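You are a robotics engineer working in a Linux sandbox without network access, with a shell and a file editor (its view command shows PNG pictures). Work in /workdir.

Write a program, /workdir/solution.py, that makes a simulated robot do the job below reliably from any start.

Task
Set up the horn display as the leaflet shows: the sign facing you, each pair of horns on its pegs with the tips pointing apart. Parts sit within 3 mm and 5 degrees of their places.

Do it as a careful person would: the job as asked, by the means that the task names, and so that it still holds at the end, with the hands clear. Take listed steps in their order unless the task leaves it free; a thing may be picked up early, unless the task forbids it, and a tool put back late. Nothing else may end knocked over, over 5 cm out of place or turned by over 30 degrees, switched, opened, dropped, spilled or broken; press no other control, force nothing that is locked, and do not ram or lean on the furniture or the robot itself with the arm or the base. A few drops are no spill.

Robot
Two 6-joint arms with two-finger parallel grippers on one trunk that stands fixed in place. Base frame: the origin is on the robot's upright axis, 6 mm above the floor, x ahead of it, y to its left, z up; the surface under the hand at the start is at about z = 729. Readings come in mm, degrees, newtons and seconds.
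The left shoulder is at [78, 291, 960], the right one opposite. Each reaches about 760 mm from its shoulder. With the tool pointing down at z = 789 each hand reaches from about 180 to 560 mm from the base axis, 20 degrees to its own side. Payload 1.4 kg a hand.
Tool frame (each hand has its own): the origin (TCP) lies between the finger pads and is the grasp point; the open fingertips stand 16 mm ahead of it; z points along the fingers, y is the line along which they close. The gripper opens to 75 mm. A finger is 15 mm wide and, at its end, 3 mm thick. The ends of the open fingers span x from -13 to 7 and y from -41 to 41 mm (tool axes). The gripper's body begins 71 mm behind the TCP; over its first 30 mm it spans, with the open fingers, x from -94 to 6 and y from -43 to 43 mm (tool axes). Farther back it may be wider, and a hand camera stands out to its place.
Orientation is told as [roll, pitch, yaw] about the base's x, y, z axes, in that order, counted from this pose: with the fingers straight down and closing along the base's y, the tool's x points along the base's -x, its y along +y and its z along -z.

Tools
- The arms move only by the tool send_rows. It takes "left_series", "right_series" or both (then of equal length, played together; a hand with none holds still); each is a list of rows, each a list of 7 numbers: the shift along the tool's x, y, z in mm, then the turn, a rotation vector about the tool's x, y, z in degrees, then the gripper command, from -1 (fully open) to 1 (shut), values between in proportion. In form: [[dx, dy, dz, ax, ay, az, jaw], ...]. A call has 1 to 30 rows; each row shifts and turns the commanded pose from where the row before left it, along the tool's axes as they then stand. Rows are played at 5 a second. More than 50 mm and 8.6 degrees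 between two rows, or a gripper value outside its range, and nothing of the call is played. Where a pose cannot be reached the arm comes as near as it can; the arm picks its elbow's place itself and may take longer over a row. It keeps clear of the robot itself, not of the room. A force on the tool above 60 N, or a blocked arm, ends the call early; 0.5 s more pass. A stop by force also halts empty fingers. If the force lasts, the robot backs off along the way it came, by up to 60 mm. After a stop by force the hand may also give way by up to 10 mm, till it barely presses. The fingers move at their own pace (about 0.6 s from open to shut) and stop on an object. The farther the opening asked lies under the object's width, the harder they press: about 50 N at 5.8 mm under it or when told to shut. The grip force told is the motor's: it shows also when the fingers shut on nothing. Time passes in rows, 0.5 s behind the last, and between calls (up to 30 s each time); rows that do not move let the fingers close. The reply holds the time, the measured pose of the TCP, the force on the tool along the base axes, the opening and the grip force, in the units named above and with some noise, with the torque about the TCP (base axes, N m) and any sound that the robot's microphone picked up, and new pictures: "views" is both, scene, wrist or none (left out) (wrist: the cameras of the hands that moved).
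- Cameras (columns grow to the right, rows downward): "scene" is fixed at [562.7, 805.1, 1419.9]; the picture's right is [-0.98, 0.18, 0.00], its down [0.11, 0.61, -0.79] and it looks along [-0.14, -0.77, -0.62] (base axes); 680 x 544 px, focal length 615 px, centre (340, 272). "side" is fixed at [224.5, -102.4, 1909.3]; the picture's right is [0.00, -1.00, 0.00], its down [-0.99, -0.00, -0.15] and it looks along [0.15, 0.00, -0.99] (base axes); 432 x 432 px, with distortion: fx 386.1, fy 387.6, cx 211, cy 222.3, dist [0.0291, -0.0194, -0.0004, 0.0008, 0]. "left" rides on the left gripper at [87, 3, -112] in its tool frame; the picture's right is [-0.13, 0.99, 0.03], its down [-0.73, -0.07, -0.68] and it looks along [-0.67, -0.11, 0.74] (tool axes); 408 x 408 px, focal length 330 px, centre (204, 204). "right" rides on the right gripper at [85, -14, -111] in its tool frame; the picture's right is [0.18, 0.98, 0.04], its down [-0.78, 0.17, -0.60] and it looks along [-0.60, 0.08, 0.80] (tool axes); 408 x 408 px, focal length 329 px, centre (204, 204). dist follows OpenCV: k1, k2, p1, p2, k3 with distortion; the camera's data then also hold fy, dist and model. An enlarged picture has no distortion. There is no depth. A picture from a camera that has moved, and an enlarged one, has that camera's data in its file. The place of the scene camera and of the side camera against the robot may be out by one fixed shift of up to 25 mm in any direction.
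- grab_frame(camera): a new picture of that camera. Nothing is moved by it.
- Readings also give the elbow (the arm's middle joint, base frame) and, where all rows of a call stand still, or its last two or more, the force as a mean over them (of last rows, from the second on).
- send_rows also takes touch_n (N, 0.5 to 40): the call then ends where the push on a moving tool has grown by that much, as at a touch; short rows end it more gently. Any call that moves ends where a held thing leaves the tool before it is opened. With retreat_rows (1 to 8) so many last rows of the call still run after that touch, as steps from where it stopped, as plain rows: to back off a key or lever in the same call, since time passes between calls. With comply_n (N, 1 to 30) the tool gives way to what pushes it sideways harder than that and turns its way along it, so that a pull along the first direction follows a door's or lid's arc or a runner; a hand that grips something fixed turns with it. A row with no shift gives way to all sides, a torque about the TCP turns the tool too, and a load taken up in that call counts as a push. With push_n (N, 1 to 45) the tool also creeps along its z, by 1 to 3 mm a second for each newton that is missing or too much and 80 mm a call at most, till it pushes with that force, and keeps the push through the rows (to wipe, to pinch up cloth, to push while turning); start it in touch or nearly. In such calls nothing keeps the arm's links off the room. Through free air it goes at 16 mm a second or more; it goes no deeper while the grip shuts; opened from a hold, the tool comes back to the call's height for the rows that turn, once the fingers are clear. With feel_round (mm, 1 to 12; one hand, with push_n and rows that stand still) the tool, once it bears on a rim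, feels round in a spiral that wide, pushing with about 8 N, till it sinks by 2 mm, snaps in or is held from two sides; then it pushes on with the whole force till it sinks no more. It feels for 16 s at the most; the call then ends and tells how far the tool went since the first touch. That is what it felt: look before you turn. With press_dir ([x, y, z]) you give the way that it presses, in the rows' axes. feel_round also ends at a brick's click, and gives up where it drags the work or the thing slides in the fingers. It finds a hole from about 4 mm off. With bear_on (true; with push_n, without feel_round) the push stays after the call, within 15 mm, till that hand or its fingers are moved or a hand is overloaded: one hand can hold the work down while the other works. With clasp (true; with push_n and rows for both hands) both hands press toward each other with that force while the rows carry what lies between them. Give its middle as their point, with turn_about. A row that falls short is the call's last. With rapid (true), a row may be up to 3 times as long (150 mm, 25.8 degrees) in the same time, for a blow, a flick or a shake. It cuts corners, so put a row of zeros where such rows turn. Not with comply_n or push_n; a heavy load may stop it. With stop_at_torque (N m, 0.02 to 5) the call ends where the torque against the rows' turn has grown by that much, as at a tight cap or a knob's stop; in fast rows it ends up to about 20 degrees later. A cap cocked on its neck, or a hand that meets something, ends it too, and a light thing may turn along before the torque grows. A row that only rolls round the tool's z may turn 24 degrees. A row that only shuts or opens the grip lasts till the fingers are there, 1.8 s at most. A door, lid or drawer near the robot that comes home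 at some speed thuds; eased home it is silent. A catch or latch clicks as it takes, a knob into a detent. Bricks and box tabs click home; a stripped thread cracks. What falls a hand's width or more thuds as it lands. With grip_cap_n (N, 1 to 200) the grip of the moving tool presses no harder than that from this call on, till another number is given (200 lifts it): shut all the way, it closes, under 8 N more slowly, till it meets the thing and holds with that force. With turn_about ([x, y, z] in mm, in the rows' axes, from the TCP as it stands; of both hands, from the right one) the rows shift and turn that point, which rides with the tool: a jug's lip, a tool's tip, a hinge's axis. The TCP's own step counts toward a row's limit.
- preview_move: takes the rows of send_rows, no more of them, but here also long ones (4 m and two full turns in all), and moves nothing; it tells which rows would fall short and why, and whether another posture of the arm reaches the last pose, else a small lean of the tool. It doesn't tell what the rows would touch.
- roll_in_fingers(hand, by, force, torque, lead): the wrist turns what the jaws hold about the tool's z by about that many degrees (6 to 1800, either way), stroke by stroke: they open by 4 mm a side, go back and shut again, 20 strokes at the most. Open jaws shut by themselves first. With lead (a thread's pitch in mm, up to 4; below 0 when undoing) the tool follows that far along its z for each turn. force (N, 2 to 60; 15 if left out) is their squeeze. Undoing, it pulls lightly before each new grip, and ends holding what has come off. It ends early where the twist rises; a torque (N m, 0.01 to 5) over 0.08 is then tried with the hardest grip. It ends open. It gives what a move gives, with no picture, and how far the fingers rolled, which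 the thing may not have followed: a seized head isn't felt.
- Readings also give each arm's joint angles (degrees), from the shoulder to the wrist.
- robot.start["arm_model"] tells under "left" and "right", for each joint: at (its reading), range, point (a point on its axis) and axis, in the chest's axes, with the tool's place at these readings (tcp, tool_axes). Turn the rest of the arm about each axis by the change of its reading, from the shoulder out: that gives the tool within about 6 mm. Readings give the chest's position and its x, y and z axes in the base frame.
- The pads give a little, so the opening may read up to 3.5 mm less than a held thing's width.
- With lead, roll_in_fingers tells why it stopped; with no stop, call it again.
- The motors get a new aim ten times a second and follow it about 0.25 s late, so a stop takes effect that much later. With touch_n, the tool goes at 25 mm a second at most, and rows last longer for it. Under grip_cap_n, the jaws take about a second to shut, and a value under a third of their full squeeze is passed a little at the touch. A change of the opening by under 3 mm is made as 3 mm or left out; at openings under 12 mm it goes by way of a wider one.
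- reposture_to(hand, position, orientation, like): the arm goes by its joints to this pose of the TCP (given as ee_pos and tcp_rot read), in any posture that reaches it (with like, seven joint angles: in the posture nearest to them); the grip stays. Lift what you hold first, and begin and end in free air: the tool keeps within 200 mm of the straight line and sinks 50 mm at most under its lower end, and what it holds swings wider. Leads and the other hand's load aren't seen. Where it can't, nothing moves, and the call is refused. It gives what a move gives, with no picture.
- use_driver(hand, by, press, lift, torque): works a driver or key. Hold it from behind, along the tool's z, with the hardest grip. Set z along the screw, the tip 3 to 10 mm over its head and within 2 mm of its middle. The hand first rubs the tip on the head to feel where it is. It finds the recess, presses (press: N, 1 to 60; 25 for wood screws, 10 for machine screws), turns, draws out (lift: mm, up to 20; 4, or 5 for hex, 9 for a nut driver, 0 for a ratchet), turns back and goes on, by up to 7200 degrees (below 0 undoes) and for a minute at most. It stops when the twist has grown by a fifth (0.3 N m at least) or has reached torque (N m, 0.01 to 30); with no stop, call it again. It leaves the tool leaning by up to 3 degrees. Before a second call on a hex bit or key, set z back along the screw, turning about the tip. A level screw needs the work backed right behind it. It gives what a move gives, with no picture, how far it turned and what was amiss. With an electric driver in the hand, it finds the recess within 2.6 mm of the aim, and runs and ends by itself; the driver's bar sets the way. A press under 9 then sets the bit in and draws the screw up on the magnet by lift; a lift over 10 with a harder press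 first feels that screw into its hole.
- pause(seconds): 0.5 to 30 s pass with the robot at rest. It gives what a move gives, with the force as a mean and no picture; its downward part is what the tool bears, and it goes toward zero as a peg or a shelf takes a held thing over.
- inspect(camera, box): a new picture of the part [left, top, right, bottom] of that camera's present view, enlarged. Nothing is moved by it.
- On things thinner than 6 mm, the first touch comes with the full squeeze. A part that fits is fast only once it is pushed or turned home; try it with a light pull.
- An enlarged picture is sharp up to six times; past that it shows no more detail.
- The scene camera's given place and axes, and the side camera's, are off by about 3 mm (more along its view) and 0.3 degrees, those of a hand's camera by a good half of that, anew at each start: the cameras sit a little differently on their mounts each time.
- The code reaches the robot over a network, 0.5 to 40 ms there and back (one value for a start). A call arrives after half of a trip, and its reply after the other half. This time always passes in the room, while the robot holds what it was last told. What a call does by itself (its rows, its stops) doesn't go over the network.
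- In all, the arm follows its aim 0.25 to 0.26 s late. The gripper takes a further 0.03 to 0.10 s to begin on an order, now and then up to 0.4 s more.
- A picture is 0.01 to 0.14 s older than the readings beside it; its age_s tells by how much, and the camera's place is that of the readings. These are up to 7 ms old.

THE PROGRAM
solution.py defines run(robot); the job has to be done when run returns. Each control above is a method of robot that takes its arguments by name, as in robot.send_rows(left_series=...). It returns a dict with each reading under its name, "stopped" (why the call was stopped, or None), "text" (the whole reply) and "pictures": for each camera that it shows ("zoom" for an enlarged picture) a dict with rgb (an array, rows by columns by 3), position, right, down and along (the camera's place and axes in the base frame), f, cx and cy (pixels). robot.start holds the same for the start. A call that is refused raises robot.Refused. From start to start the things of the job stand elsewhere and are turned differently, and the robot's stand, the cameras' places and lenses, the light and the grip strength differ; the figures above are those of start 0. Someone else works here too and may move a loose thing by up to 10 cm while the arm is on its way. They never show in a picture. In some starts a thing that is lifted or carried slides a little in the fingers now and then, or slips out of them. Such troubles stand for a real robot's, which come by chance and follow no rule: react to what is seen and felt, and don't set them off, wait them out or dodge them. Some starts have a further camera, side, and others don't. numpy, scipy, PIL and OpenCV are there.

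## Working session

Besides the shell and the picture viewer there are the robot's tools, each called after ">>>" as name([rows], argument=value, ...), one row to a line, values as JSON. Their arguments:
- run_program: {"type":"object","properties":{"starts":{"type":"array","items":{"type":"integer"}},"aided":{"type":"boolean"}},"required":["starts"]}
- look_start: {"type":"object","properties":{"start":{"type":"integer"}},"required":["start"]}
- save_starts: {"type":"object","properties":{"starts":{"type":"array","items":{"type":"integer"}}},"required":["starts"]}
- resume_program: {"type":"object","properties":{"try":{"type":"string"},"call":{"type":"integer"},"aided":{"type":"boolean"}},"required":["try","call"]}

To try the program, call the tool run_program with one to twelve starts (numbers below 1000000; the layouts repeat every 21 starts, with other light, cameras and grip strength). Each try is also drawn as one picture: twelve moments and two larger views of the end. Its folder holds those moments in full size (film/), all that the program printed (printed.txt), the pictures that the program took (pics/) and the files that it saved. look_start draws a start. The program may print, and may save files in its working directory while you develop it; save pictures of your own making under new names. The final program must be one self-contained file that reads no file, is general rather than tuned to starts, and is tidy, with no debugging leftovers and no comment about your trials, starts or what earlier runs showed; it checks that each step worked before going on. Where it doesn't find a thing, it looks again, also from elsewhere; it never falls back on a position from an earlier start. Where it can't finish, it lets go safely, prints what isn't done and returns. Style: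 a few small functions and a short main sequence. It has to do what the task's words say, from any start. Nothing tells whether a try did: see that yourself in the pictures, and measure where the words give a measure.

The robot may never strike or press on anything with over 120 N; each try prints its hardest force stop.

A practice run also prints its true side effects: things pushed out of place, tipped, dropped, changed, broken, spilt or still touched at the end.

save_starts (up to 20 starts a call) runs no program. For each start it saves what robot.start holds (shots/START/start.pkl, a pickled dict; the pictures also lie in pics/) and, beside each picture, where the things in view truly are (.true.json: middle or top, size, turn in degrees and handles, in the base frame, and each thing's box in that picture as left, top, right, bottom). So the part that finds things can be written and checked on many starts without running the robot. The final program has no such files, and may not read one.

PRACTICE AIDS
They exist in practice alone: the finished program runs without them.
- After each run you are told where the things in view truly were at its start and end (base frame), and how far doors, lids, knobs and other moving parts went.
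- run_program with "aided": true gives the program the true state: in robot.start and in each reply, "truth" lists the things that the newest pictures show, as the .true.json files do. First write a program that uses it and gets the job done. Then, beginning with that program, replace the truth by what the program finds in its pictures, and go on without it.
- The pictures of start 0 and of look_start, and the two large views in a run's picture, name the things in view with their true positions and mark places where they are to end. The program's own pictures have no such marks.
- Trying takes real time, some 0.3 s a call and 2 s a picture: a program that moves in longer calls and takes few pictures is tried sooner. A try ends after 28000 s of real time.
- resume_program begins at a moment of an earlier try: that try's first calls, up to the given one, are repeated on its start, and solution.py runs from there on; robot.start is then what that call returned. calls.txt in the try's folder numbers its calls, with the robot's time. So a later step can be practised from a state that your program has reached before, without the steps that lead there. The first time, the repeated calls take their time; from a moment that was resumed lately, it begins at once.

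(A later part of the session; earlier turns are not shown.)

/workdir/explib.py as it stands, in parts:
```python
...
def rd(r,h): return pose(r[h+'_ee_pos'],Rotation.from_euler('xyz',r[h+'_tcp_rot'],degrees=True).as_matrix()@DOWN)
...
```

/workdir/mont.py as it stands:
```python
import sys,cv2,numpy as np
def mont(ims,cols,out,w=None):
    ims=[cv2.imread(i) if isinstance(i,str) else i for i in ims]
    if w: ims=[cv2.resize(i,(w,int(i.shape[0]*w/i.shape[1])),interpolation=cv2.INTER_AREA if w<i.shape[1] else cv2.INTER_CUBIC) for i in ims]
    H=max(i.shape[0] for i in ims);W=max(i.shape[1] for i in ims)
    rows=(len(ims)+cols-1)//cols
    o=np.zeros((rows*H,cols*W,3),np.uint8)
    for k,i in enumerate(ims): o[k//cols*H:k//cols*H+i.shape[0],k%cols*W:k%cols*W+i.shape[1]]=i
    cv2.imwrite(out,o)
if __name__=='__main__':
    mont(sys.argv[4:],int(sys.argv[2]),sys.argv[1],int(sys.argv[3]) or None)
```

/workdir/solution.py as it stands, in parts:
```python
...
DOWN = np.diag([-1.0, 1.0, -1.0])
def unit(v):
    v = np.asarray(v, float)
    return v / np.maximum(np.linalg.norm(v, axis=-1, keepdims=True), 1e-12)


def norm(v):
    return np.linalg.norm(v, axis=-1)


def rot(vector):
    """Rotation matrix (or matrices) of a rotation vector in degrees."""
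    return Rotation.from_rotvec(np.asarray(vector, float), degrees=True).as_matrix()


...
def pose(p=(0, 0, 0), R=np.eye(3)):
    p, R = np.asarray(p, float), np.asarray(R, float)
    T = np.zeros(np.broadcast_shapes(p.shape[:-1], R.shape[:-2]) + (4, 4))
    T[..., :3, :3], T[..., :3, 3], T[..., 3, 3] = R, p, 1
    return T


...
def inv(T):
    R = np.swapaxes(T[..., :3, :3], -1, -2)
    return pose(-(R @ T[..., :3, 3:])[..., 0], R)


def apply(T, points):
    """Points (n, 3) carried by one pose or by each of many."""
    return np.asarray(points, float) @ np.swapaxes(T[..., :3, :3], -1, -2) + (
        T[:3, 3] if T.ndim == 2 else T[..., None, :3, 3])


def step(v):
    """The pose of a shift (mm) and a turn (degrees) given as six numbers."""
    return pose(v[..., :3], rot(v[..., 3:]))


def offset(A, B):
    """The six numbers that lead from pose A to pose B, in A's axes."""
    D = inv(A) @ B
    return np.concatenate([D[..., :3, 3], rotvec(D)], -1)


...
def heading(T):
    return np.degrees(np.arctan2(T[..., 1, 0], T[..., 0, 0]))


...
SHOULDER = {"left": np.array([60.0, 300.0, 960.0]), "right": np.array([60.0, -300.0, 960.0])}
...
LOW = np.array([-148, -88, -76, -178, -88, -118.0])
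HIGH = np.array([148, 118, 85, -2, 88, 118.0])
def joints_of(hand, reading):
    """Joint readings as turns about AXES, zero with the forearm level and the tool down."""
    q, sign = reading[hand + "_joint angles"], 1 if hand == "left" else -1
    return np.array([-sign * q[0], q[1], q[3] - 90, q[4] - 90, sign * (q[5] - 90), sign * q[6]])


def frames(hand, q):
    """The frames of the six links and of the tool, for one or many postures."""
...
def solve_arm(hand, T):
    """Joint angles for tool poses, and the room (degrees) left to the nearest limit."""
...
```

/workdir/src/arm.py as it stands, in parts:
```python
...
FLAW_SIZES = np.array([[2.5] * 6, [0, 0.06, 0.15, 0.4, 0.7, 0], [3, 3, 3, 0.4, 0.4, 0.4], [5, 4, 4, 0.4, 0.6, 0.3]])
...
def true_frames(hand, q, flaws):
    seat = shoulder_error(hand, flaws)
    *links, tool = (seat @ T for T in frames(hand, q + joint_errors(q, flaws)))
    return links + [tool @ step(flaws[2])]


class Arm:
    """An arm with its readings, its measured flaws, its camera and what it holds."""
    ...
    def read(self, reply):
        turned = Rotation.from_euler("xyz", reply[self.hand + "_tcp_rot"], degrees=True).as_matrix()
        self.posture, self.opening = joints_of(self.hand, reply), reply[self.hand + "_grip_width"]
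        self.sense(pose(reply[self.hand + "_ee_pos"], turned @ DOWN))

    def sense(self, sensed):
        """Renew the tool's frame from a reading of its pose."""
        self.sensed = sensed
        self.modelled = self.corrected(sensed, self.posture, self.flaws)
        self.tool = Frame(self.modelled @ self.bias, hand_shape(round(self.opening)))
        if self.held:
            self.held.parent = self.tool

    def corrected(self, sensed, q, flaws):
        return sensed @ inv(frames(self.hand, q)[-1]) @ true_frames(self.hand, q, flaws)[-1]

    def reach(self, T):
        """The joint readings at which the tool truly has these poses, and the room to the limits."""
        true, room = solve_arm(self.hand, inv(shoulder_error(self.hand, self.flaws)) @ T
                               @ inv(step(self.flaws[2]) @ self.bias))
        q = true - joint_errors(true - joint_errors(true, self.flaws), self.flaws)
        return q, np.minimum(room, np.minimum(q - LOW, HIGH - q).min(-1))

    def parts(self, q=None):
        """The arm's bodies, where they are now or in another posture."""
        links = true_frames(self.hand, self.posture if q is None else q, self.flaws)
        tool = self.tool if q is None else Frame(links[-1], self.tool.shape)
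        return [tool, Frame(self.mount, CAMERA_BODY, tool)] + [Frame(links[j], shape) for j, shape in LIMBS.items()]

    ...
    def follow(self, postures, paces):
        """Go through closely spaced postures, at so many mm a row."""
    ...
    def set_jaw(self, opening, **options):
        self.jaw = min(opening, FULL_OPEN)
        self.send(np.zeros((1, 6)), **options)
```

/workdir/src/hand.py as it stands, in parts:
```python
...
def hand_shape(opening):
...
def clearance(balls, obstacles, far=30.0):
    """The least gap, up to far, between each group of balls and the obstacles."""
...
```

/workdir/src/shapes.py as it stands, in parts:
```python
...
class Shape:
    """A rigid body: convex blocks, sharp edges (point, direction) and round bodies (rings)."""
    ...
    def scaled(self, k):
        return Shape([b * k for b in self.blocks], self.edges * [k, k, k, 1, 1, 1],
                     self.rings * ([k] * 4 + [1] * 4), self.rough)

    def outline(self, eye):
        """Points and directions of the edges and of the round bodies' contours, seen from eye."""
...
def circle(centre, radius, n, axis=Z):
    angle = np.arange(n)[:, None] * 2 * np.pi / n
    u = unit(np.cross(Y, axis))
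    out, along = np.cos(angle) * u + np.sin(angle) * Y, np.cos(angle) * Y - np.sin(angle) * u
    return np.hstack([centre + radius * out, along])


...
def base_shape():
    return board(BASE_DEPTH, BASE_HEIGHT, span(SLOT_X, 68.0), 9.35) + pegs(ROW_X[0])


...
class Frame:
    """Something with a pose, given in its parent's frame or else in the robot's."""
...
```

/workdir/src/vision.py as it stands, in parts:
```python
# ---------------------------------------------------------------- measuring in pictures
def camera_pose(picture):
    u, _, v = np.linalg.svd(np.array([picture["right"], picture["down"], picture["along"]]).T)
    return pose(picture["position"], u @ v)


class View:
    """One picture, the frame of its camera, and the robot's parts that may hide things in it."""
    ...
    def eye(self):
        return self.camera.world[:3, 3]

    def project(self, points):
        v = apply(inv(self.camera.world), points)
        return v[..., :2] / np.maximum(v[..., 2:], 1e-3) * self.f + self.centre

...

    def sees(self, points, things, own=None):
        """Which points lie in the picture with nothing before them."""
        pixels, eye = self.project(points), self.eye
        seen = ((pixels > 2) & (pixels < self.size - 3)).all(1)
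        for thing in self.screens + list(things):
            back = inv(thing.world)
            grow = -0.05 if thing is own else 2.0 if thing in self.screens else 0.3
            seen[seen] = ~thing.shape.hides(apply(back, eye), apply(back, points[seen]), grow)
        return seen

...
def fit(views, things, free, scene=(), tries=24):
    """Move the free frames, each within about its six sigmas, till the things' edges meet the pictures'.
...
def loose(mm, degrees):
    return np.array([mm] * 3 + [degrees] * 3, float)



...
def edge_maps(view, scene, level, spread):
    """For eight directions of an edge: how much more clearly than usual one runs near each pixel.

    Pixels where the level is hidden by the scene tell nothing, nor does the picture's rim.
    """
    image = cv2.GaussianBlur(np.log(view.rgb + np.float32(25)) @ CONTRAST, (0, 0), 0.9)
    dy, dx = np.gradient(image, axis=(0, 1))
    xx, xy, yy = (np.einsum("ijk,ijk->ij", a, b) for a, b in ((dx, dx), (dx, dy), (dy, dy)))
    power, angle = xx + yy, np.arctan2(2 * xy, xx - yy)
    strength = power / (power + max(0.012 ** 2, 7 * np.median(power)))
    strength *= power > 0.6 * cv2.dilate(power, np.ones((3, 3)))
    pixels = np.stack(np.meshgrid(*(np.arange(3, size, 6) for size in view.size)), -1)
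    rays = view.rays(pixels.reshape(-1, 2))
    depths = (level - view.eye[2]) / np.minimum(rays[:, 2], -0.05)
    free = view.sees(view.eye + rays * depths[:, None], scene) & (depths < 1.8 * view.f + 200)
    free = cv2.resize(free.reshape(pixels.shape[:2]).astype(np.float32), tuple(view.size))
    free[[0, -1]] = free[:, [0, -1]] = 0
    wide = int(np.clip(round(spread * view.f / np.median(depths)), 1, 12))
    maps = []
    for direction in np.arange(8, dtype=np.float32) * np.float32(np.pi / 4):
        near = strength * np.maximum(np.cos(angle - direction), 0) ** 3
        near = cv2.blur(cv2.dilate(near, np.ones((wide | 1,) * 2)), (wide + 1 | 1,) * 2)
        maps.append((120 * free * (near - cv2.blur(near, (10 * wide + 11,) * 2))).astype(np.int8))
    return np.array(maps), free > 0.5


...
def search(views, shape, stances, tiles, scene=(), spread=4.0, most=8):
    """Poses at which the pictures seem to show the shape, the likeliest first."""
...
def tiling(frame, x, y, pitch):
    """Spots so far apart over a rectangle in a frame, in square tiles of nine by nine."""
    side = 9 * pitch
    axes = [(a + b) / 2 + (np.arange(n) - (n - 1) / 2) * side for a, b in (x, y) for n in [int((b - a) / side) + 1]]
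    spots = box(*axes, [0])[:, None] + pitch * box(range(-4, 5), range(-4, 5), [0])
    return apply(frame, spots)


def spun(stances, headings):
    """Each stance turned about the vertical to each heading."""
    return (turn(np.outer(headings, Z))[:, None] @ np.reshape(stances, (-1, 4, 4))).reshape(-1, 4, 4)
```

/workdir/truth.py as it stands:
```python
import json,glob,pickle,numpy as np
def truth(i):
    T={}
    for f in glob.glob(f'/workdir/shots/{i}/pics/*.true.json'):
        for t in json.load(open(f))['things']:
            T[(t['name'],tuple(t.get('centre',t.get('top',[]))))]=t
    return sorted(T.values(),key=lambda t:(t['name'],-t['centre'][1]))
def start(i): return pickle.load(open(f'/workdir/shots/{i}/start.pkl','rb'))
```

```bash
cd /workdir && sed -i 's/        self.rest = .*/        self.rest = np.array([20.0 if hand == "left" else -20.0, -18, 8, -5, 0, 0])/' src/arm.py && cat > src/cell.py <<'E'

# ---------------------------------------------------------------- the workplace
class Trouble(Exception):
    """A step did not work out."""


class Cell:
    """The robot and all that is known about its surroundings."""

    def __init__(self, robot):
        self.robot, self.random = robot, np.random.default_rng(1)
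        self.arms = [Arm(robot, hand) for hand in SHOULDER]
        self.cameras = {name: camera_pose(picture) for name, picture in robot.start["pictures"].items()
                        if name not in SHOULDER}
        stand = Shape([box((-300, 115), (-420, 420), (0, 905)), box((-140, 20), (-45, 45), (0, 2000))])
        self.fixtures = [Frame(np.eye(4), stand)]
        self.unknown = [Frame(np.eye(4), Shape([box((0, 1200), (-1200, 1200), (0, 925)),
                                                box((640, 1200), (-1200, 1200), (0, 1010))]))]
        self.things, self.base, self.mat, self.scale = [], None, None, 1.0

    def other(self, arm):
        return self.arms[arm is self.arms[0]]

    def obstacles(self, *but):
        return [thing for thing in self.things + self.fixtures + self.unknown if thing not in but]

    def blank_view(self, source):
        """What an arm's camera, or a fixed one of this name, would now have before it."""
        fixed = source in self.cameras
        camera = Frame(self.cameras[source]) if fixed else Frame(source.mount, parent=source.tool)
        return View(self.robot.start["pictures"][source if fixed else source.hand], camera,
                    [part for arm in self.arms for part in arm.parts()])

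    def view(self, source, points=None):
        """A new picture, enlarged round the points if there are any."""
        fixed, window = source in self.cameras, self.blank_view(source).window(points)
        picture = self.robot.inspect(camera=source if fixed else source.hand, box=window)["pictures"]["zoom"]
        if not fixed:
            source.sense(camera_pose(picture) @ inv(source.told_mount))
        blank = self.blank_view(source)
        return View(picture, blank.camera, blank.screens)


def route(cell, arm, goal):
    """Closely spaced postures that lead clear of everything to the goal posture, and their gaps."""
    obstacles = cell.obstacles(arm.held) + cell.other(arm).parts()
    ends = np.array([arm.posture, goal])
    end_balls = arm.balls(ends, arm.opening, arm.held)
    end_gaps = clearance(end_balls[:, :, None], obstacles)

    def leg(a, b):
        postures = np.linspace(a, b, int(norm((b - a) * (9, 9, 7, 5, 4, 3)) / 14) + 3)
        balls = arm.balls(postures, arm.opening, arm.held)
        gaps = clearance(balls[:, :, None], obstacles)
        needed = np.minimum((end_gaps[:, None] - 4 + 0.1 * norm(balls - end_balls[:, None])).min(0), 18)
        return (postures, gaps.min(1)) if (gaps >= needed).all() else None

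    def exits(end, count):
        T = true_frames(arm.hand, end, arm.flaws)[-1]
        inward = unit((SHOULDER[arm.hand] - T[:3, 3]) * [1, 1, 0])
        ways = Z + cell.random.uniform(0, 1, (count, 2)) ** 2 @ [inward, -T[:3, 2]]
        ways = unit(ways + cell.random.normal(0, 0.15, (count, 3))) * cell.random.uniform(40, 260, (count, 1))
        postures, room = arm.reach(pose(ways) @ T)
        return [q for q in postures[room > 2] if leg(end, q)]

    way = [leg(*ends)]
    for count, middles in ((0, []), (8, []), (20, []), (20, [arm.rest * [0, 1, 1, 1, 1, 1] + ends.mean(0) * [1, 0, 0, 0, 1, 1]])):
        stops = [[ends[0], a, *middles, b, goal] for a in [ends[0]] + exits(ends[0], count) for b in [goal] + exits(goal, count)]
    return way
E
python - <<'E'
s=open('/workdir/src/cell.py').read()
s=s[:s.index('def route(')]+'''class Router:
    """Finds a way between two postures that keeps the arm and its load clear of everything."""

    LEVERS = np.array([9, 9, 7, 5, 4, 4])

    def __init__(self, cell, arm, goal):
        self.arm, self.random, self.ends = arm, cell.random, np.array([arm.posture, goal])
        self.obstacles = cell.obstacles(arm.held) + cell.other(arm).parts()
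        self.end_balls = arm.balls(self.ends, arm.opening, arm.held)
        self.end_gaps = clearance(self.end_balls[:, :, None], self.obstacles)

    def leg(self, a, b):
        """Closely spaced postures from a to b, their gaps, and how many in a row are wide enough."""
        postures = np.linspace(a, b, int(norm((b - a) * self.LEVERS) / 14) + 3)
        balls = self.arm.balls(postures, self.arm.opening, self.arm.held)
        gaps = clearance(balls[:, :, None], self.obstacles)
        floor = np.minimum(self.end_gaps - 0.5, self.end_gaps / 2)[:, None]
        needed = np.minimum((floor + 0.08 * norm(balls - self.end_balls[:, None])).min(0), 18)
        return postures, gaps.min(1), np.append((gaps >= needed).all(1), False).argmin()

    def is_free(self, a, b):
        postures, _, free = self.leg(a, b)
        return free == len(postures)

    def branch(self, path):
        """The path with one more free leg, mostly upward and toward the shoulder."""
        T = true_frames(self.arm.hand, path[-1], self.arm.flaws)[-1] @ self.arm.bias
        ways = [Z, Z, -T[:3, 2], unit(SHOULDER[self.arm.hand] - T[:3, 3])]
        shift = unit(self.random.random(4) ** 2 @ ways + self.random.normal(0, 0.15, 3)) * self.random.uniform(30, 200)
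        q, room = self.arm.reach(pose(shift) @ T)
        if room < 2 or self.random.random() < 0.25:
            q = path[-1] + self.random.random(6) * (self.arm.rest - path[-1]) + self.random.normal(0, 10, 6)
        postures, _, free = self.leg(path[-1], np.clip(q, LOW + 2, HIGH - 2))
        return path + [postures[free - 1]] if free > 2 else path

    def find(self):
        trees = [[[end]] for end in self.ends]
        for attempt in range(600):
            tree, facing = trees[attempt % 2], trees[1 - attempt % 2]
            if attempt:
                tree.append(self.branch(tree[int(len(tree) * self.random.random() ** 2)]))
            nearest = min(facing, key=lambda path: norm((path[-1] - tree[-1][-1]) * self.LEVERS))
            for path in (nearest, facing[-1]):
                if self.is_free(tree[-1][-1], path[-1]):
                    return self.shortened((tree[-1] + path[::-1])[::-1 if attempt % 2 else 1])
        raise Trouble("no free way was found for the arm")

    def shortened(self, stops):
        legs, at = [], 0
        while at < len(stops) - 1:
            to = next(i for i in range(len(stops) - 1, at, -1) if i == at + 1 or self.is_free(stops[at], stops[i]))
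            legs.append(self.leg(stops[at], stops[to])[:2])
            at = to
        return map(np.concatenate, zip(*legs))


def travel(cell, arm, goal):
    """Take the arm to a posture, slowly where it is near things."""
    if abs(goal - arm.posture).max() > 0.7:
        postures, gaps = Router(cell, arm, goal).find()
        stopped = arm.follow(postures, np.clip(1.6 * ndimage.minimum_filter1d(gaps, 5), 14, 46))
        if stopped:
            raise Trouble(f"the {arm.hand} arm was stopped: {stopped}")


def rest(cell, arm):
    travel(cell, arm, arm.rest)


def viewpoint(cell, arm, points, distance, earlier=(), facing=Z):
    """A posture from which the arm's camera sees the points, from another side than earlier views."""
    centre, count = points.mean(0), 3000
    tips = cell.random.uniform(-70, 70, (count, 3)) * [1, 1, 0]
    R = rot(tips) @ rot(np.outer(cell.random.uniform(-180, 180, count), Z)) @ DOWN
    T = pose(centre - R @ apply(arm.mount, distance * unit([0, -0.2, 1])), R)
    postures, room = arm.reach(T)
    sights = unit((T @ arm.mount)[:, :3, 3] - centre)
    likeness = np.max([sights @ unit(view.eye - centre) for view in earlier] + [np.full(count, 0.85)], 0)
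    merit = np.minimum(sights @ facing, 0.8) - 3 * likeness - norm(postures - arm.posture) / 900
    order = np.flatnonzero(room > 6)[np.argsort(-merit[room > 6])][:150]
    obstacles = cell.obstacles(arm.held) + cell.other(arm).parts()
    if len(order):
        order = order[clearance(arm.balls(postures[order], arm.opening, arm.held), obstacles) > 25][:30]
    if not len(order):
        return None
    view = cell.blank_view(arm)
    for i in order:
        tool = Frame(T[i], arm.tool.shape)
        view.camera.parent, view.screens = tool, [tool] + cell.other(arm).parts()
        merit[i] += view.sees(points, cell.things).mean()
    return postures[order[merit[order].argmax()]]


def face(cell, arm, points, distance, earlier=(), facing=Z):
    """Turn the arm's camera on the points, from farther off if need be; tells whether it could."""
    for stretch in (1, 1.3, 1.7):
        posture = viewpoint(cell, arm, points, distance * stretch, earlier, facing)
        if posture is not None:
            travel(cell, arm, posture)
            return True
    return False
'''
open('/workdir/src/cell.py','w').write(s)
s=open('/workdir/src/vision.py').read()
s=s.replace('''    def sees(self''','''    def window(self, points):
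        """The box round the points that is worth enlarging: six times at most, all without points."""
        low, high = 0 * self.size, self.size
        if points is not None:
            pixels = np.clip(self.project(points), 0, self.size)
            half = self.size * np.clip((np.ptp(pixels, axis=0) / self.size).max() + 0.06, 1 / 6, 1) / 2
            middle = np.clip((pixels.min(0) + pixels.max(0)) / 2, half, self.size - half)
            low, high = middle - half, middle + half
        return [round(float(edge)) for edge in (*low, *high)]

    def sees(self''')
open('/workdir/src/vision.py','w').write(s)
E
cat > src/calib.py <<'E'

# ---------------------------------------------------------------- calibrating on the base
def best_fit(views, shape, guesses, sigma, scene=()):
    """The best of some guessed poses after fitting, with the share of its edges that were met."""
    trials = [Frame(T, shape) for T in guesses]
    marks = [fit(views, [trial], {trial: sigma}, scene)[0] for trial in trials]
    shares = [share * count / (count + 10) for share, count in marks]
    return (trials[np.argmax(shares)].T, max(shares)) if trials else (None, 0.0)


def find_base(cell):
    """The base's rough pose, from the fixed cameras or else from the hands'."""
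    shape, bench = base_shape(), pose((500, 0, 760))
    tiles, stances = tiling(bench, (-160, 160), (-340, 340), 8), spun(np.eye(4), range(-28, 29, 4))
    spots = [None] * len(cell.cameras) + [(0, y, 0) for y in (100, -100, 250, -250, 0, 0)]
    found = []
    for source, spot in zip(list(cell.cameras) + cell.arms * 3, spots):
        if spot is None or face(cell, source, apply(bench, [spot]), 480):
            views = [cell.view(source, None if spot else tiles.reshape(-1, 3))]
            found.append(best_fit(views, shape, search(views, shape, stances, tiles, spread=9), (8, 8, 20, 1, 1, 2)))
            if found[-1][1] > 0.55:
                break
            if spot:
                rest(cell, source)
    T, share = max(found, key=lambda pair: pair[1])
    if share < 0.3:
        raise Trouble("the base was not found")
    cell.base = Frame(pose(T[:3, 3], rot(Z * heading(T))), shape, kind="base")
    cell.things.append(cell.base)


def align_camera(cell, view, frame, far):
    """Move a frame that carries the view's camera till the base is seen in its place."""
    base = cell.base
    guesses = [base.T]
    if far:
        stances = spun(pose(R=base.T[:3, :3]), range(-9, 10, 3))
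        guesses += search([view], base.shape, stances, tiling(base.T, (-60, 60), (-60, 60), 5), spread=8, most=3)
    T, _ = best_fit([view], base.shape, guesses, (6, 6, 12, 3, 3, 2) if far else loose(3, 0.6), cell.things[1:])
    frame.T = base.T @ inv(T) @ frame.T
    return fit([view], [base], {frame: loose(1, 0.2)}, cell.things, 1)[0, 0]


class Sighting:
    """A hand camera's view with the arm's readings, and the landmarks as that camera saw them."""

    def __init__(self, cell, arm):
        self.view, self.arm = cell.view(arm), arm
        self.sensed, self.posture, self.landmarks = arm.sensed, arm.posture, None

    def predict(self):
        self.view.camera.T = self.arm.mount
        self.view.camera.parent.T = self.arm.corrected(self.sensed, self.posture, self.arm.flaws)

    def measure(self, cell, far):
        self.predict()
        share = align_camera(cell, self.view, self.view.camera.parent, far)
        points = cell.base.shape.edges[:, :3]
        points = points[self.view.sees(apply(cell.base.T, points), cell.things, cell.base)]
        self.landmarks = None
        if share > 0.35 and len(points) > 60:
            points = points[np.linspace(0, len(points) - 1, 16).astype(int)]
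            self.landmarks = points / cell.scale
            self.rays = unit(apply(inv(self.view.camera.world) @ cell.base.T, points))


def adjust(cell, sightings, rescale=True):
    """Find the arms' flaws, the base's pose and the kit's scale that best explain the sightings."""
    groups = [[s for s in sightings if s.arm is arm and s.landmarks is not None] for arm in cell.arms]
    data = [[np.array([getattr(s, name) for s in group]) for name in ("sensed", "posture", "landmarks", "rays")]
            for group in groups]

    def unpack(x):
        moved = cell.base.T @ step(np.insert(x[48:52], 3, (0, 0)) * (50, 50, 50, 0, 0, 10) * rescale)
        return x[:48].reshape(2, 4, 6) * FLAW_SIZES, moved, 1 + 0.04 * x[52] if rescale else cell.scale

    def misses(x):
        (flaws, base, scale), found = unpack(x), [x]
        for arm, own, (sensed, postures, landmarks, rays) in zip(cell.arms, flaws, data):
            if len(sensed):
                seen = apply(inv(arm.corrected(sensed, postures, own) @ arm.mount) @ base, landmarks * scale)
                miss = (seen - rays * norm(seen)[..., None]).reshape(len(seen), -1) / 0.8
                found.append((miss / (1 + norm(miss)[:, None] ** 2 / 16) ** 0.3).ravel())
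        return np.concatenate(found)

    known = np.ravel([arm.flaws / np.maximum(FLAW_SIZES, 1e-9) for arm in cell.arms])
    best = optimize.least_squares(misses, np.r_[known, np.zeros(4), (cell.scale - 1) / 0.04], max_nfev=12, ftol=1e-3)
    (cell.arms[0].flaws, cell.arms[1].flaws), cell.base.T, cell.scale = unpack(best.x)
    cell.base.shape = base_shape().scaled(cell.scale)
    for arm in cell.arms:
        arm.sense(arm.sensed)
    for sighting in sightings:
        sighting.predict()


def calibrate_mount(arm, pictures):
    """Where the hand's camera truly sits, from the edges of the open fingers."""
    camera = Frame(arm.told_mount)
    fit([View(picture, camera) for picture in pictures], [Frame(np.eye(4), hand_shape(FULL_OPEN))],
        {camera: (2, 2, 3, 0.2, 0.2, 0.2)})
    arm.mount = camera.T


def calibrate(cell):
    """Look at the base from many sides with each hand, and learn from that how the arms err."""
    sightings = []
    for arm in cell.arms:
        arm.set_jaw(FULL_OPEN)
        calibrate_mount(arm, [cell.robot.grab_frame(camera=arm.hand)["pictures"][arm.hand]])
        rest(cell, arm)
    find_base(cell)
    for arm in cell.arms:
        rest(cell, cell.other(arm))
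        own = []
        for distance in (380, 420, 320, 400, 300, 440, 330, 380, 350, 400, 360, 420):
            points = apply(cell.base.T, cell.base.shape.edges[::8, :3] * [1, 1, 0] + Z)
            if sum(s.landmarks is not None for s in own) < 8 and face(cell, arm, points, distance, [s.view for s in own]):
                own.append(Sighting(cell, arm))
                own[-1].measure(cell, True)
                if len(own) % 3 == 0:
                    adjust(cell, sightings + own)
        if sum(s.landmarks is not None for s in own) < 5:
            raise Trouble(f"the {arm.hand} hand's camera could not make out the base")
        sightings += own
    adjust(cell, sightings)
    for sighting in sightings:
        sighting.measure(cell, False)
    adjust(cell, sightings)
    return sightings
E
cat > devwrap.py <<'E'

# ---- development wrapper: records every call so that the try can be replayed offline
import pickle as _pk, time as _tm, traceback as _tb, os as _os
cv2.setNumThreads(1)
np.set_printoptions(precision=1,suppress=True,linewidth=200)
_lf=None
def log(*a):
    global _lf
    if _lf is None: _lf=open('log.txt','w')
    print('[%d]'%REC.n,*[round(float(x),2) if isinstance(x,(float,np.floating)) else x for x in a],file=_lf,flush=True)
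class Rec:
    def __init__(s,robot):
        s.robot=robot;s.start=robot.start;s.Refused=robot.Refused;s.n=0;s.f=open('rec.pkl','wb');_pk.dump(robot.start,s.f);s.last=robot.start;s.truth=robot.start.get('truth')
    def __getattr__(s,name):
        def call(**k):
            try: r=getattr(s.robot,name)(**k)
            except s.Refused as e:
                _pk.dump((name,k,str(e)),s.f);s.f.flush();log('REFUSED',e);raise
            s.n+=1
            d=dict(r);d['pictures']={c:{**p,'rgb':cv2.imencode('.png',p['rgb'],[16,1])[1]} for c,p in r.get('pictures',{}).items()}
            _pk.dump((name,k,d),s.f);s.f.flush()
            if 'time_s' in r: s.last=r
            if r.get('truth'): s.truth=r['truth']
            return r
        return call
def run(robot):
    global REC
    REC=robot if hasattr(robot,'replay') else Rec(robot);t=_tm.time()
    try: main(REC)
    except Exception:
        if hasattr(robot,'replay'): raise
        log(_tb.format_exc());print(_tb.format_exc()[-400:])
    import resource
    print('calls',REC.n,'real %.0f cpu %.0f MB %.0f'%(_tm.time()-t,_tm.process_time(),resource.getrusage(0).ru_maxrss/1e3))
E
cat > exp4.py <<'E'
def main(robot):
    global cell,S,SV,FV
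    cell=Cell(robot)
    S=calibrate(cell)
    log('scale',cell.scale*288,'base',cell.base.T[:3,3],heading(cell.base.T),[s.landmarks is not None for s in S])
    for a in cell.arms: log(a.flaws.ravel())
    cell.fixtures.append(Frame(cell.base.T,Shape([box((-600,600),y,(-300,900)) for y in((-900,-620),(660,900))])))
    SV=[];FV=[]
    for arm,side in zip(cell.arms[::-1],(-1,1)):
        for y in (150,330,500):
            for x in (-140,60):
                own=[]
                for k in range(2):
                    if face(cell,arm,apply(cell.base.T,box((x-60,x,x+60),(side*y-70,side*y,side*y+70),[1])),360,own):
                        SV.append(Sighting(cell,arm));own.append(SV[-1].view)
        P=apply(cell.base.T,box([178],(-190,-125,-60),(0,30,60)))
        if face(cell,arm,P,330,facing=unit([-1,0,1])): SV.append(Sighting(cell,arm))
        rest(cell,arm)
    for c in cell.cameras:
        for y in (0,-350,350): FV.append((c,cell.view(c,apply(cell.base.T,box((-220,150),(y-220,y+220),[0])))))
E
cat > build.sh <<'E'
#!/bin/bash
# build.sh EXP.py : development build; build.sh alone : final build
cd /workdir
F=""; for m in head geom kin shapes vision hand arm cell calib survey plan act main; do [ -f src/$m.py ] && F="$F src/$m.py"; done
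if [ -z "$1" ]; then cat $F > solution.py; else (cat $F; echo "_run=globals().get('run')"; cat devwrap.py "$@") > solution.py; fi
python -m py_compile solution.py && wc -l solution.py
E
chmod +x build.sh; cat > dev.py <<'E'
import os
os.environ['OPENBLAS_NUM_THREADS']='1'
import pickle,json,glob,time,sys
for _f in 'head geom kin shapes vision hand arm cell calib survey plan act main'.split():
    if os.path.exists(f'/workdir/src/{_f}.py'): exec(compile(open(f'/workdir/src/{_f}.py').read(),f'/workdir/src/{_f}.py','exec'))
exec(open('/workdir/explib.py').read())
from mont import mont
from truth import truth,start
cv2.setNumThreads(1)
def load(n): return pickle.load(open(glob.glob(f'/workdir/runs/{n}/log.pkl')[0],'rb'))
def bgr(p): return np.ascontiguousarray(p['rgb'][...,::-1])
def draw(v,things,scene=(),k=1,g=1):
    im=cv2.resize((255*(v.rgb[...,::-1]/255)**g).astype('u1'),None,fx=k,fy=k,interpolation=cv2.INTER_CUBIC)
    for t in things:
        W=t.world;P=apply(W,t.shape.outline(apply(inv(W),v.eye))[:,:3]);P=P[v.sees(P,scene if t in scene else [t,*scene],t)]
        for u in (v.project(P)+.5)*k-.5: cv2.circle(im,tuple(np.round(u*16).astype(int)),16,(255,255,0),-1,cv2.LINE_AA,4)
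    return im
class End(BaseException): pass
def calls(run):
    f=open(f'/workdir/runs/{run}/rec.pkl','rb');yield pickle.load(f)
    while True:
        try: yield pickle.load(f)
        except Exception: return
class Replay:
    replay=True
    class Refused(Exception): pass
    def __init__(s,run,upto=1e9): s.it=calls(run);s.start=s.last=next(s.it);s.n=0;s.upto=upto;s.truth=s.start.get('truth')
    def __getattr__(s,name):
        if name[0]=='_': raise AttributeError(name)
        def call(**k):
            c=next(s.it,None)
            if c is None or s.n>=s.upto: raise End()
            if c[0]!=name: print('DIVERGED',s.n,name,c[0]);raise End()
            r=c[2]
            if isinstance(r,str): raise s.Refused(r)
            s.n+=1
            for p in r['pictures'].values(): p['rgb']=cv2.imdecode(p['rgb'],1)
            if 'time_s' in r: s.last=r
            if r.get('truth'): s.truth=r['truth']
            return r
        return call
def replay(run,upto=1e9,patch='',quiet=False):
    """runs that try's own solution.py on its record; returns its globals"""
    G={};exec(compile(open(f'/workdir/runs/{run}/solution.py').read(),f'/workdir/runs/{run}/solution.py','exec'),G);G['_lf']=open(os.devnull,'w') if quiet else sys.stdout;G['draw']=draw;exec(patch,G)
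    try: G['run'](Replay(run,upto))
    except End: pass
    return G
class Fake:
    """kinematic stand-in for the robot"""
    class Refused(Exception): pass
    def __init__(s,i): s.start=start(i);s.r=dict(s.start);s.T={h:rd(s.r,h) for h in SHOULDER};s.rows=0
    def send_rows(s,**k):
        for h in SHOULDER:
            for row in k.get(h+'_series',[]):
                assert norm(np.array(row[:3]))<=50 and norm(np.array(row[3:6]))<=8.6,row
                s.T[h]=s.T[h]@step(np.array(row[:6]));s.r[h+'_grip_width']=(1-row[6])*37.5;s.rows+=1
            q=solve_arm(h,s.T[h])[0];g=1 if h=='left' else -1
            s.r[h+'_ee_pos']=s.T[h][:3,3];s.r[h+'_tcp_rot']=Rotation.from_matrix(s.T[h][:3,:3]@DOWN).as_euler('xyz',degrees=True);s.r[h+'_joint angles']=[-g*q[0],q[1],0,q[2]+90,q[3]+90,g*q[4]+90,g*q[5]]
        s.rows+=3;return s.r
    def inspect(s,camera,box): return {'pictures':{'zoom':s.start['pictures'][camera]}}
def true_base(T):
    sg=[t for t in T if 'sign' in t['name']][0];s=sg['size'][0]/288;R=rot(Z*(sg['yaw']-90));return pose(sg['centre']-Z*36*s+R@[120*s,0,19.5*s],R),s
E
cat > t1.py <<'E'
from dev import *
for i in range(24):
    r=Fake(i);c=Cell(r);B,s=true_base(truth(i));out=[]
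    shape, bench = base_shape(), pose((500, 0, 760))
    tiles, stances = tiling(bench, (-160, 160), (-340, 340), 8), spun(np.eye(4), range(-28, 29, 4))
    t=time.time()
    for cam in c.cameras:
        V=[c.view(cam)];T,sh=best_fit(V, shape, search(V, shape, stances, tiles, spread=9), (8, 8, 20, 1, 1, 2));out+=[offset(B,T)[[0,1,2,5]].round(),round(float(sh),2)]
    t1=time.time()
    for a in c.arms: rest(c,a)
    own=[]
    for k in range(4):
        ok=face(c,c.arms[0],apply(B,shape.edges[::8,:3]*[1,1,0]),350,own);own.append(c.blank_view(c.arms[0]))
    print(i,*out,'%.1f %.1f'%(t1-t,time.time()-t1),r.rows,'wall',apply(inv(B),frames('right',c.arms[1].rest)[3][:3,3])[1].round())
E
python t1.py
```

```text
0 [-14.  26.  24.  -0.] 0.58 [-219. -167.  -15.  -20.] 0.19 0.4 0.1 62 wall -257.0
1 [ 14. -22. -36.   0.] 0.6 [-257.  184.   -6.  -24.] 0.16 0.4 0.1 65 wall -328.0
2 [ -5. -42. -12.   0.] 0.54 [-159.   24.    9.  -22.] 0.17 0.4 0.1 60 wall -201.0
3 [ -1. -11.   8.  -0.] 0.6 [-122. -141.   30.  -16.] 0.19 0.4 0.1 73 wall -289.0
4 [ -6. -17. -26.  -0.] 0.58 [-152.   42.  -12.  -20.] 0.17 0.3 0.1 67 wall -332.0
5 [-2.  2.  4. -0.] 0.58 [-164.  166.   15.  -17.] 0.2 0.3 0.1 77 wall -204.0
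6 [-8. 18. 11.  0.] 0.59 [-258.  173.  -12.  -17.] 0.19 0.4 0.1 68 wall -290.0
7 [  3. -15.   1.   0.] 0.57 [-255. -376.  -20.  -42.] 0.18 0.4 0.1 66 wall -430.0
8 [ 0. 17.  7. -1.] 0.55 [-87. -68.  -4. -17.] 0.21 0.3 0.1 64 wall -175.0
9 [-5.  8. 16. -0.] 0.39 [-160. -159.   -5.  -24.] 0.18 0.4 0.1 70 wall -394.0
10 [-17. -22.  24.  -0.] 0.53 [-261.   72.   -2.  -39.] 0.14 0.4 0.1 60 wall -341.0
11 [11. -0.  9. -0.] 0.66 [-217.  174.   -4.  -15.] 0.18 0.3 0.1 94 wall -260.0
12 [  4. -17.  10.   0.] 0.64 [-134. -188.   -9.  -14.] 0.19 0.4 0.1 75 wall -336.0
13 [-98. 258. -27.   0.] 0.33 [-138.  224.   -8.  -23.] 0.21 0.4 0.1 93 wall -276.0
14 [ 3. -2. 31. -0.] 0.63 [-222.   15.   -0.  -31.] 0.17 0.4 0.1 81 wall -346.0
15 [  3. -12.  -6.  -0.] 0.61 [-191. -393.   -3.  -33.] 0.16 0.4 0.1 70 wall -396.0
16 [-122. -176.  -44.    1.] 0.28 [212. 116.  14.   0.] 0.26 0.3 0.1 78 wall -326.0
17 [ 17.  -4. -17.   0.] 0.56 [-165.  172.   -6.  -17.] 0.18 0.4 0.1 80 wall -288.0
18 [ -5. -12.   2.   1.] 0.55 [-192. -304.  -11.  -32.] 0.19 0.4 0.1 86 wall -378.0
19 [18. -8.  4.  0.] 0.6 [-202.  -40.    0.  -30.] 0.18 0.3 0.1 64 wall -326.0
20 [ -7. -39. -16.  -1.] 0.48 [-221. -375.    1.  -32.] 0.18 0.4 0.1 59 wall -371.0
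21 [16. -3.  5.  1.] 0.47 [-257.  263.    5.  -20.] 0.18 0.3 0.1 79 wall -257.0
22 [  3. -28. -31.   0.] 0.6 [-235. -172.    4.  -25.] 0.15 0.3 0.1 67 wall -328.0
23 [  5.  11. -19.   1.] 0.62 [-187.  317.  -40.  -22.] 0.18 0.3 0.1 81 wall -201.0
```

```bash
cd /workdir && sed -i 's/(depths < 1.8 \* view.f + 200)/(depths < 3.5 * view.f)/' src/vision.py && python t1.py | cut -c1-62 | awk 'NR%2==0' && ./build.sh exp4.py
```

```text
1 [ 14. -22. -36.   0.] 0.6 [  8.  -1. -39.   0.] 0.62 0.4 0.1
3 [ -1. -11.   8.  -0.] 0.6 [ -3. -16.   8.   0.] 0.53 0.4 0.1
5 [-2.  2.  4. -0.] 0.58 [  1.  11. -12.  -0.] 0.57 0.3 0.1 77
7 [  3. -15.   1.   0.] 0.57 [ 12. -21.  -7.  -0.] 0.51 0.4 0.
9 [-5.  8. 16. -0.] 0.39 [  8. -20.  41.  -0.] 0.64 0.4 0.1 70
11 [11. -0.  9. -0.] 0.66 [13. -4. 15. -1.] 0.59 0.3 0.1 94 wa
13 [ 26.  10. -14.   1.] 0.57 [ 12.   7. -36.   0.] 0.56 0.3 0
15 [  3. -12.  -6.  -0.] 0.61 [ 10.  -8. -11.  -0.] 0.55 0.4 0
17 [ 17.  -4. -17.   0.] 0.56 [ 23.   1. -13.   0.] 0.57 0.4 0
19 [18. -8.  4.  0.] 0.6 [12. -5. -4.  1.] 0.53 0.4 0.1 64 wal
21 [16. -3.  5.  1.] 0.47 [ 5. -3. 44. -0.] 0.68 0.3 0.1 79 wa
23 [  5.  11. -19.   1.] 0.62 [ 27.  -5. -30.   0.] 0.6 0.4 0.
1045 solution.py
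```

>>> run_program(starts=[0,16], aided=true)

```text
start 0: the program crashed; ended at 45 s after 40 calls; force stops 0; side effects: none; picture: runs/008_start0/film.png
truly, at the start (base frame, mm): stepped side middle [581.0, 58.0, 823.0], turned 83.0 degrees; peg shelf middle [382.0, 53.0, 759.0], turned -97.0 degrees; stepped side middle [529.0, -338.0, 823.0], turned 83.0 degrees; peg shelf middle [338.0, -283.0, 759.0], turned 83.0 degrees; stall sign middle [418.0, -123.0, 778.0], turned 83.0 degrees; black stall horn middle [613.0, 270.0, 774.0], turned 154.0 degrees; black stall horn middle [479.0, 203.0, 774.0], turned -156.0 degrees; red stall horn middle [625.0, 124.0, 774.0], turned -162.0 degrees; red stall horn middle [467.0, -536.0, 774.0], turned -13.0 degrees; gold stall horn middle [508.0, 369.0, 741.0], turned -162.0 degrees; gold stall horn middle [571.0, 123.0, 774.0], turned -146.0 degrees; green stall horn middle [532.0, -513.0, 774.0], turned 92.0 degrees; green stall horn middle [415.0, -316.0, 774.0], turned -17.0 degrees; white stall horn middle [358.0, -515.0, 774.0], turned 61.0 degrees; white stall horn middle [663.0, -549.0, 745.0], turned -96.0 degrees; blue stall horn middle [678.0, 232.0, 774.0], turned 124.0 degrees
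truly, at the end (base frame, mm): stepped side middle [581.0, 58.0, 823.0], turned 83.0 degrees; peg shelf middle [382.0, 53.0, 759.0], turned -97.0 degrees; stepped side middle [529.0, -338.0, 823.0], turned 83.0 degrees; peg shelf middle [338.0, -283.0, 759.0], turned 83.0 degrees; stall sign middle [418.0, -123.0, 778.0], turned 83.0 degrees; black stall horn middle [613.0, 270.0, 774.0], turned 154.0 degrees; black stall horn middle [479.0, 203.0, 774.0], turned -156.0 degrees; red stall horn middle [625.0, 124.0, 774.0], turned -162.0 degrees; red stall horn middle [467.0, -536.0, 774.0], turned -13.0 degrees; gold stall horn middle [508.0, 369.0, 741.0], turned -162.0 degrees; gold stall horn middle [571.0, 123.0, 774.0], turned -146.0 degrees; green stall horn middle [532.0, -513.0, 774.0], turned 92.0 degrees; green stall horn middle [415.0, -316.0, 774.0], turned -17.0 degrees; white stall horn middle [358.0, -515.0, 774.0], turned 61.0 degrees; white stall horn middle [663.0, -549.0, 745.0], turned -96.0 degrees; blue stall horn middle [678.0, 232.0, 774.0], turned 124.0 degrees
Traceback (most recent call last):
  File "solution.py", line 1020, in run
    try: main(REC)
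         ~~~~^^^^^
  File "solution.py", line 1030, in main
    log('scale',cell.scale*288,'base',cell.base.T[:3,3],heading(cell.base.T),[s.landmarks is not None for s in S])
    ~~~^^^^^^^^^^^^^^^^^^^^^^^^^^^^^^^^^^^^^^^^^^^^^^^^^^^^^^^^^^^^^^^^^^^^^^^^^^^^^^^^^^^^^^^^^^^^^^^^^^^^^^^^^^^
  File "solution.py", line 1001, in log
    print('[%d]'%REC.n,*[round(float(x),2) if isinstance(x,(float,np.floating)) else x for x in a],file=_lf,flush=True)
          ~~~~~~^~~~~~
TypeError: %d format: a real number is required, not function

start 16: the program crashed; ended at 48 s after 40 calls; force stops 0; side effects: none; picture: runs/008_start16/film.png
truly, at the start (base frame, mm): stepped side middle [452.0, 164.0, 817.0], turned 101.0 degrees; peg shelf middle [262.0, 139.0, 754.0], turned 95.0 degrees; stepped side middle [484.0, -204.0, 817.0], turned 95.0 degrees; peg shelf middle [290.0, -192.0, 754.0], turned 95.0 degrees; stall sign middle [333.0, -21.0, 773.0], turned 95.0 degrees; black stall horn middle [517.0, 427.0, 758.0], turned -158.0 degrees; black stall horn middle [567.0, -380.0, 769.0], turned 136.0 degrees; blue stall horn middle [246.0, 352.0, 769.0], turned 104.0 degrees; blue stall horn middle [375.0, 379.0, 769.0], turned -156.0 degrees; red stall horn middle [580.0, -280.0, 769.0], turned 109.0 degrees; red stall horn middle [409.0, -378.0, 769.0], turned 60.0 degrees; green stall horn middle [477.0, -254.0, 769.0], turned 163.0 degrees; green stall horn middle [300.0, -412.0, 769.0], turned 31.0 degrees; white stall horn middle [388.0, -416.0, 769.0], turned 23.0 degrees; white stall horn middle [451.0, 326.0, 769.0], turned -106.0 degrees; gold stall horn middle [614.0, 351.0, 737.0], turned 73.0 degrees
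truly, at the end (base frame, mm): stepped side middle [452.0, 164.0, 817.0], turned 101.0 degrees; peg shelf middle [262.0, 139.0, 754.0], turned 95.0 degrees; stepped side middle [484.0, -204.0, 817.0], turned 95.0 degrees; peg shelf middle [290.0, -192.0, 754.0], turned 95.0 degrees; stall sign middle [333.0, -21.0, 773.0], turned 95.0 degrees; black stall horn middle [517.0, 427.0, 758.0], turned -158.0 degrees; black stall horn middle [567.0, -380.0, 769.0], turned 136.0 degrees; blue stall horn middle [246.0, 352.0, 769.0], turned 104.0 degrees; blue stall horn middle [375.0, 379.0, 769.0], turned -156.0 degrees; red stall horn middle [580.0, -280.0, 769.0], turned 109.0 degrees; red stall horn middle [409.0, -378.0, 769.0], turned 60.0 degrees; green stall horn middle [477.0, -254.0, 769.0], turned 163.0 degrees; green stall horn middle [300.0, -412.0, 769.0], turned 31.0 degrees; white stall horn middle [388.0, -416.0, 769.0], turned 23.0 degrees; white stall horn middle [451.0, 326.0, 769.0], turned -106.0 degrees; gold stall horn middle [614.0, 351.0, 737.0], turned 73.0 degrees
Traceback (most recent call last):
  File "solution.py", line 1020, in run
    try: main(REC)
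         ~~~~^^^^^
  File "solution.py", line 1030, in main
    log('scale',cell.scale*288,'base',cell.base.T[:3,3],heading(cell.base.T),[s.landmarks is not None for s in S])
    ~~~^^^^^^^^^^^^^^^^^^^^^^^^^^^^^^^^^^^^^^^^^^^^^^^^^^^^^^^^^^^^^^^^^^^^^^^^^^^^^^^^^^^^^^^^^^^^^^^^^^^^^^^^^^^
  File "solution.py", line 1001, in log
    print('[%d]'%REC.n,*[round(float(x),2) if isinstance(x,(float,np.floating)) else x for x in a],file=_lf,flush=True)
          ~~~~~~^~~~~~
TypeError: %d format: a real number is required, not function
```

```bash
cd /workdir && sed -i "s/hasattr(robot,'replay')/type(robot).__name__=='Replay'/" devwrap.py && sed -i 's/(cat $F; echo/(echo "import os;os.environ.update(OPENBLAS_NUM_THREADS=str(1))"; cat $F; echo/' build.sh && ./build.sh exp4.py
```

```text
1046 solution.py
```

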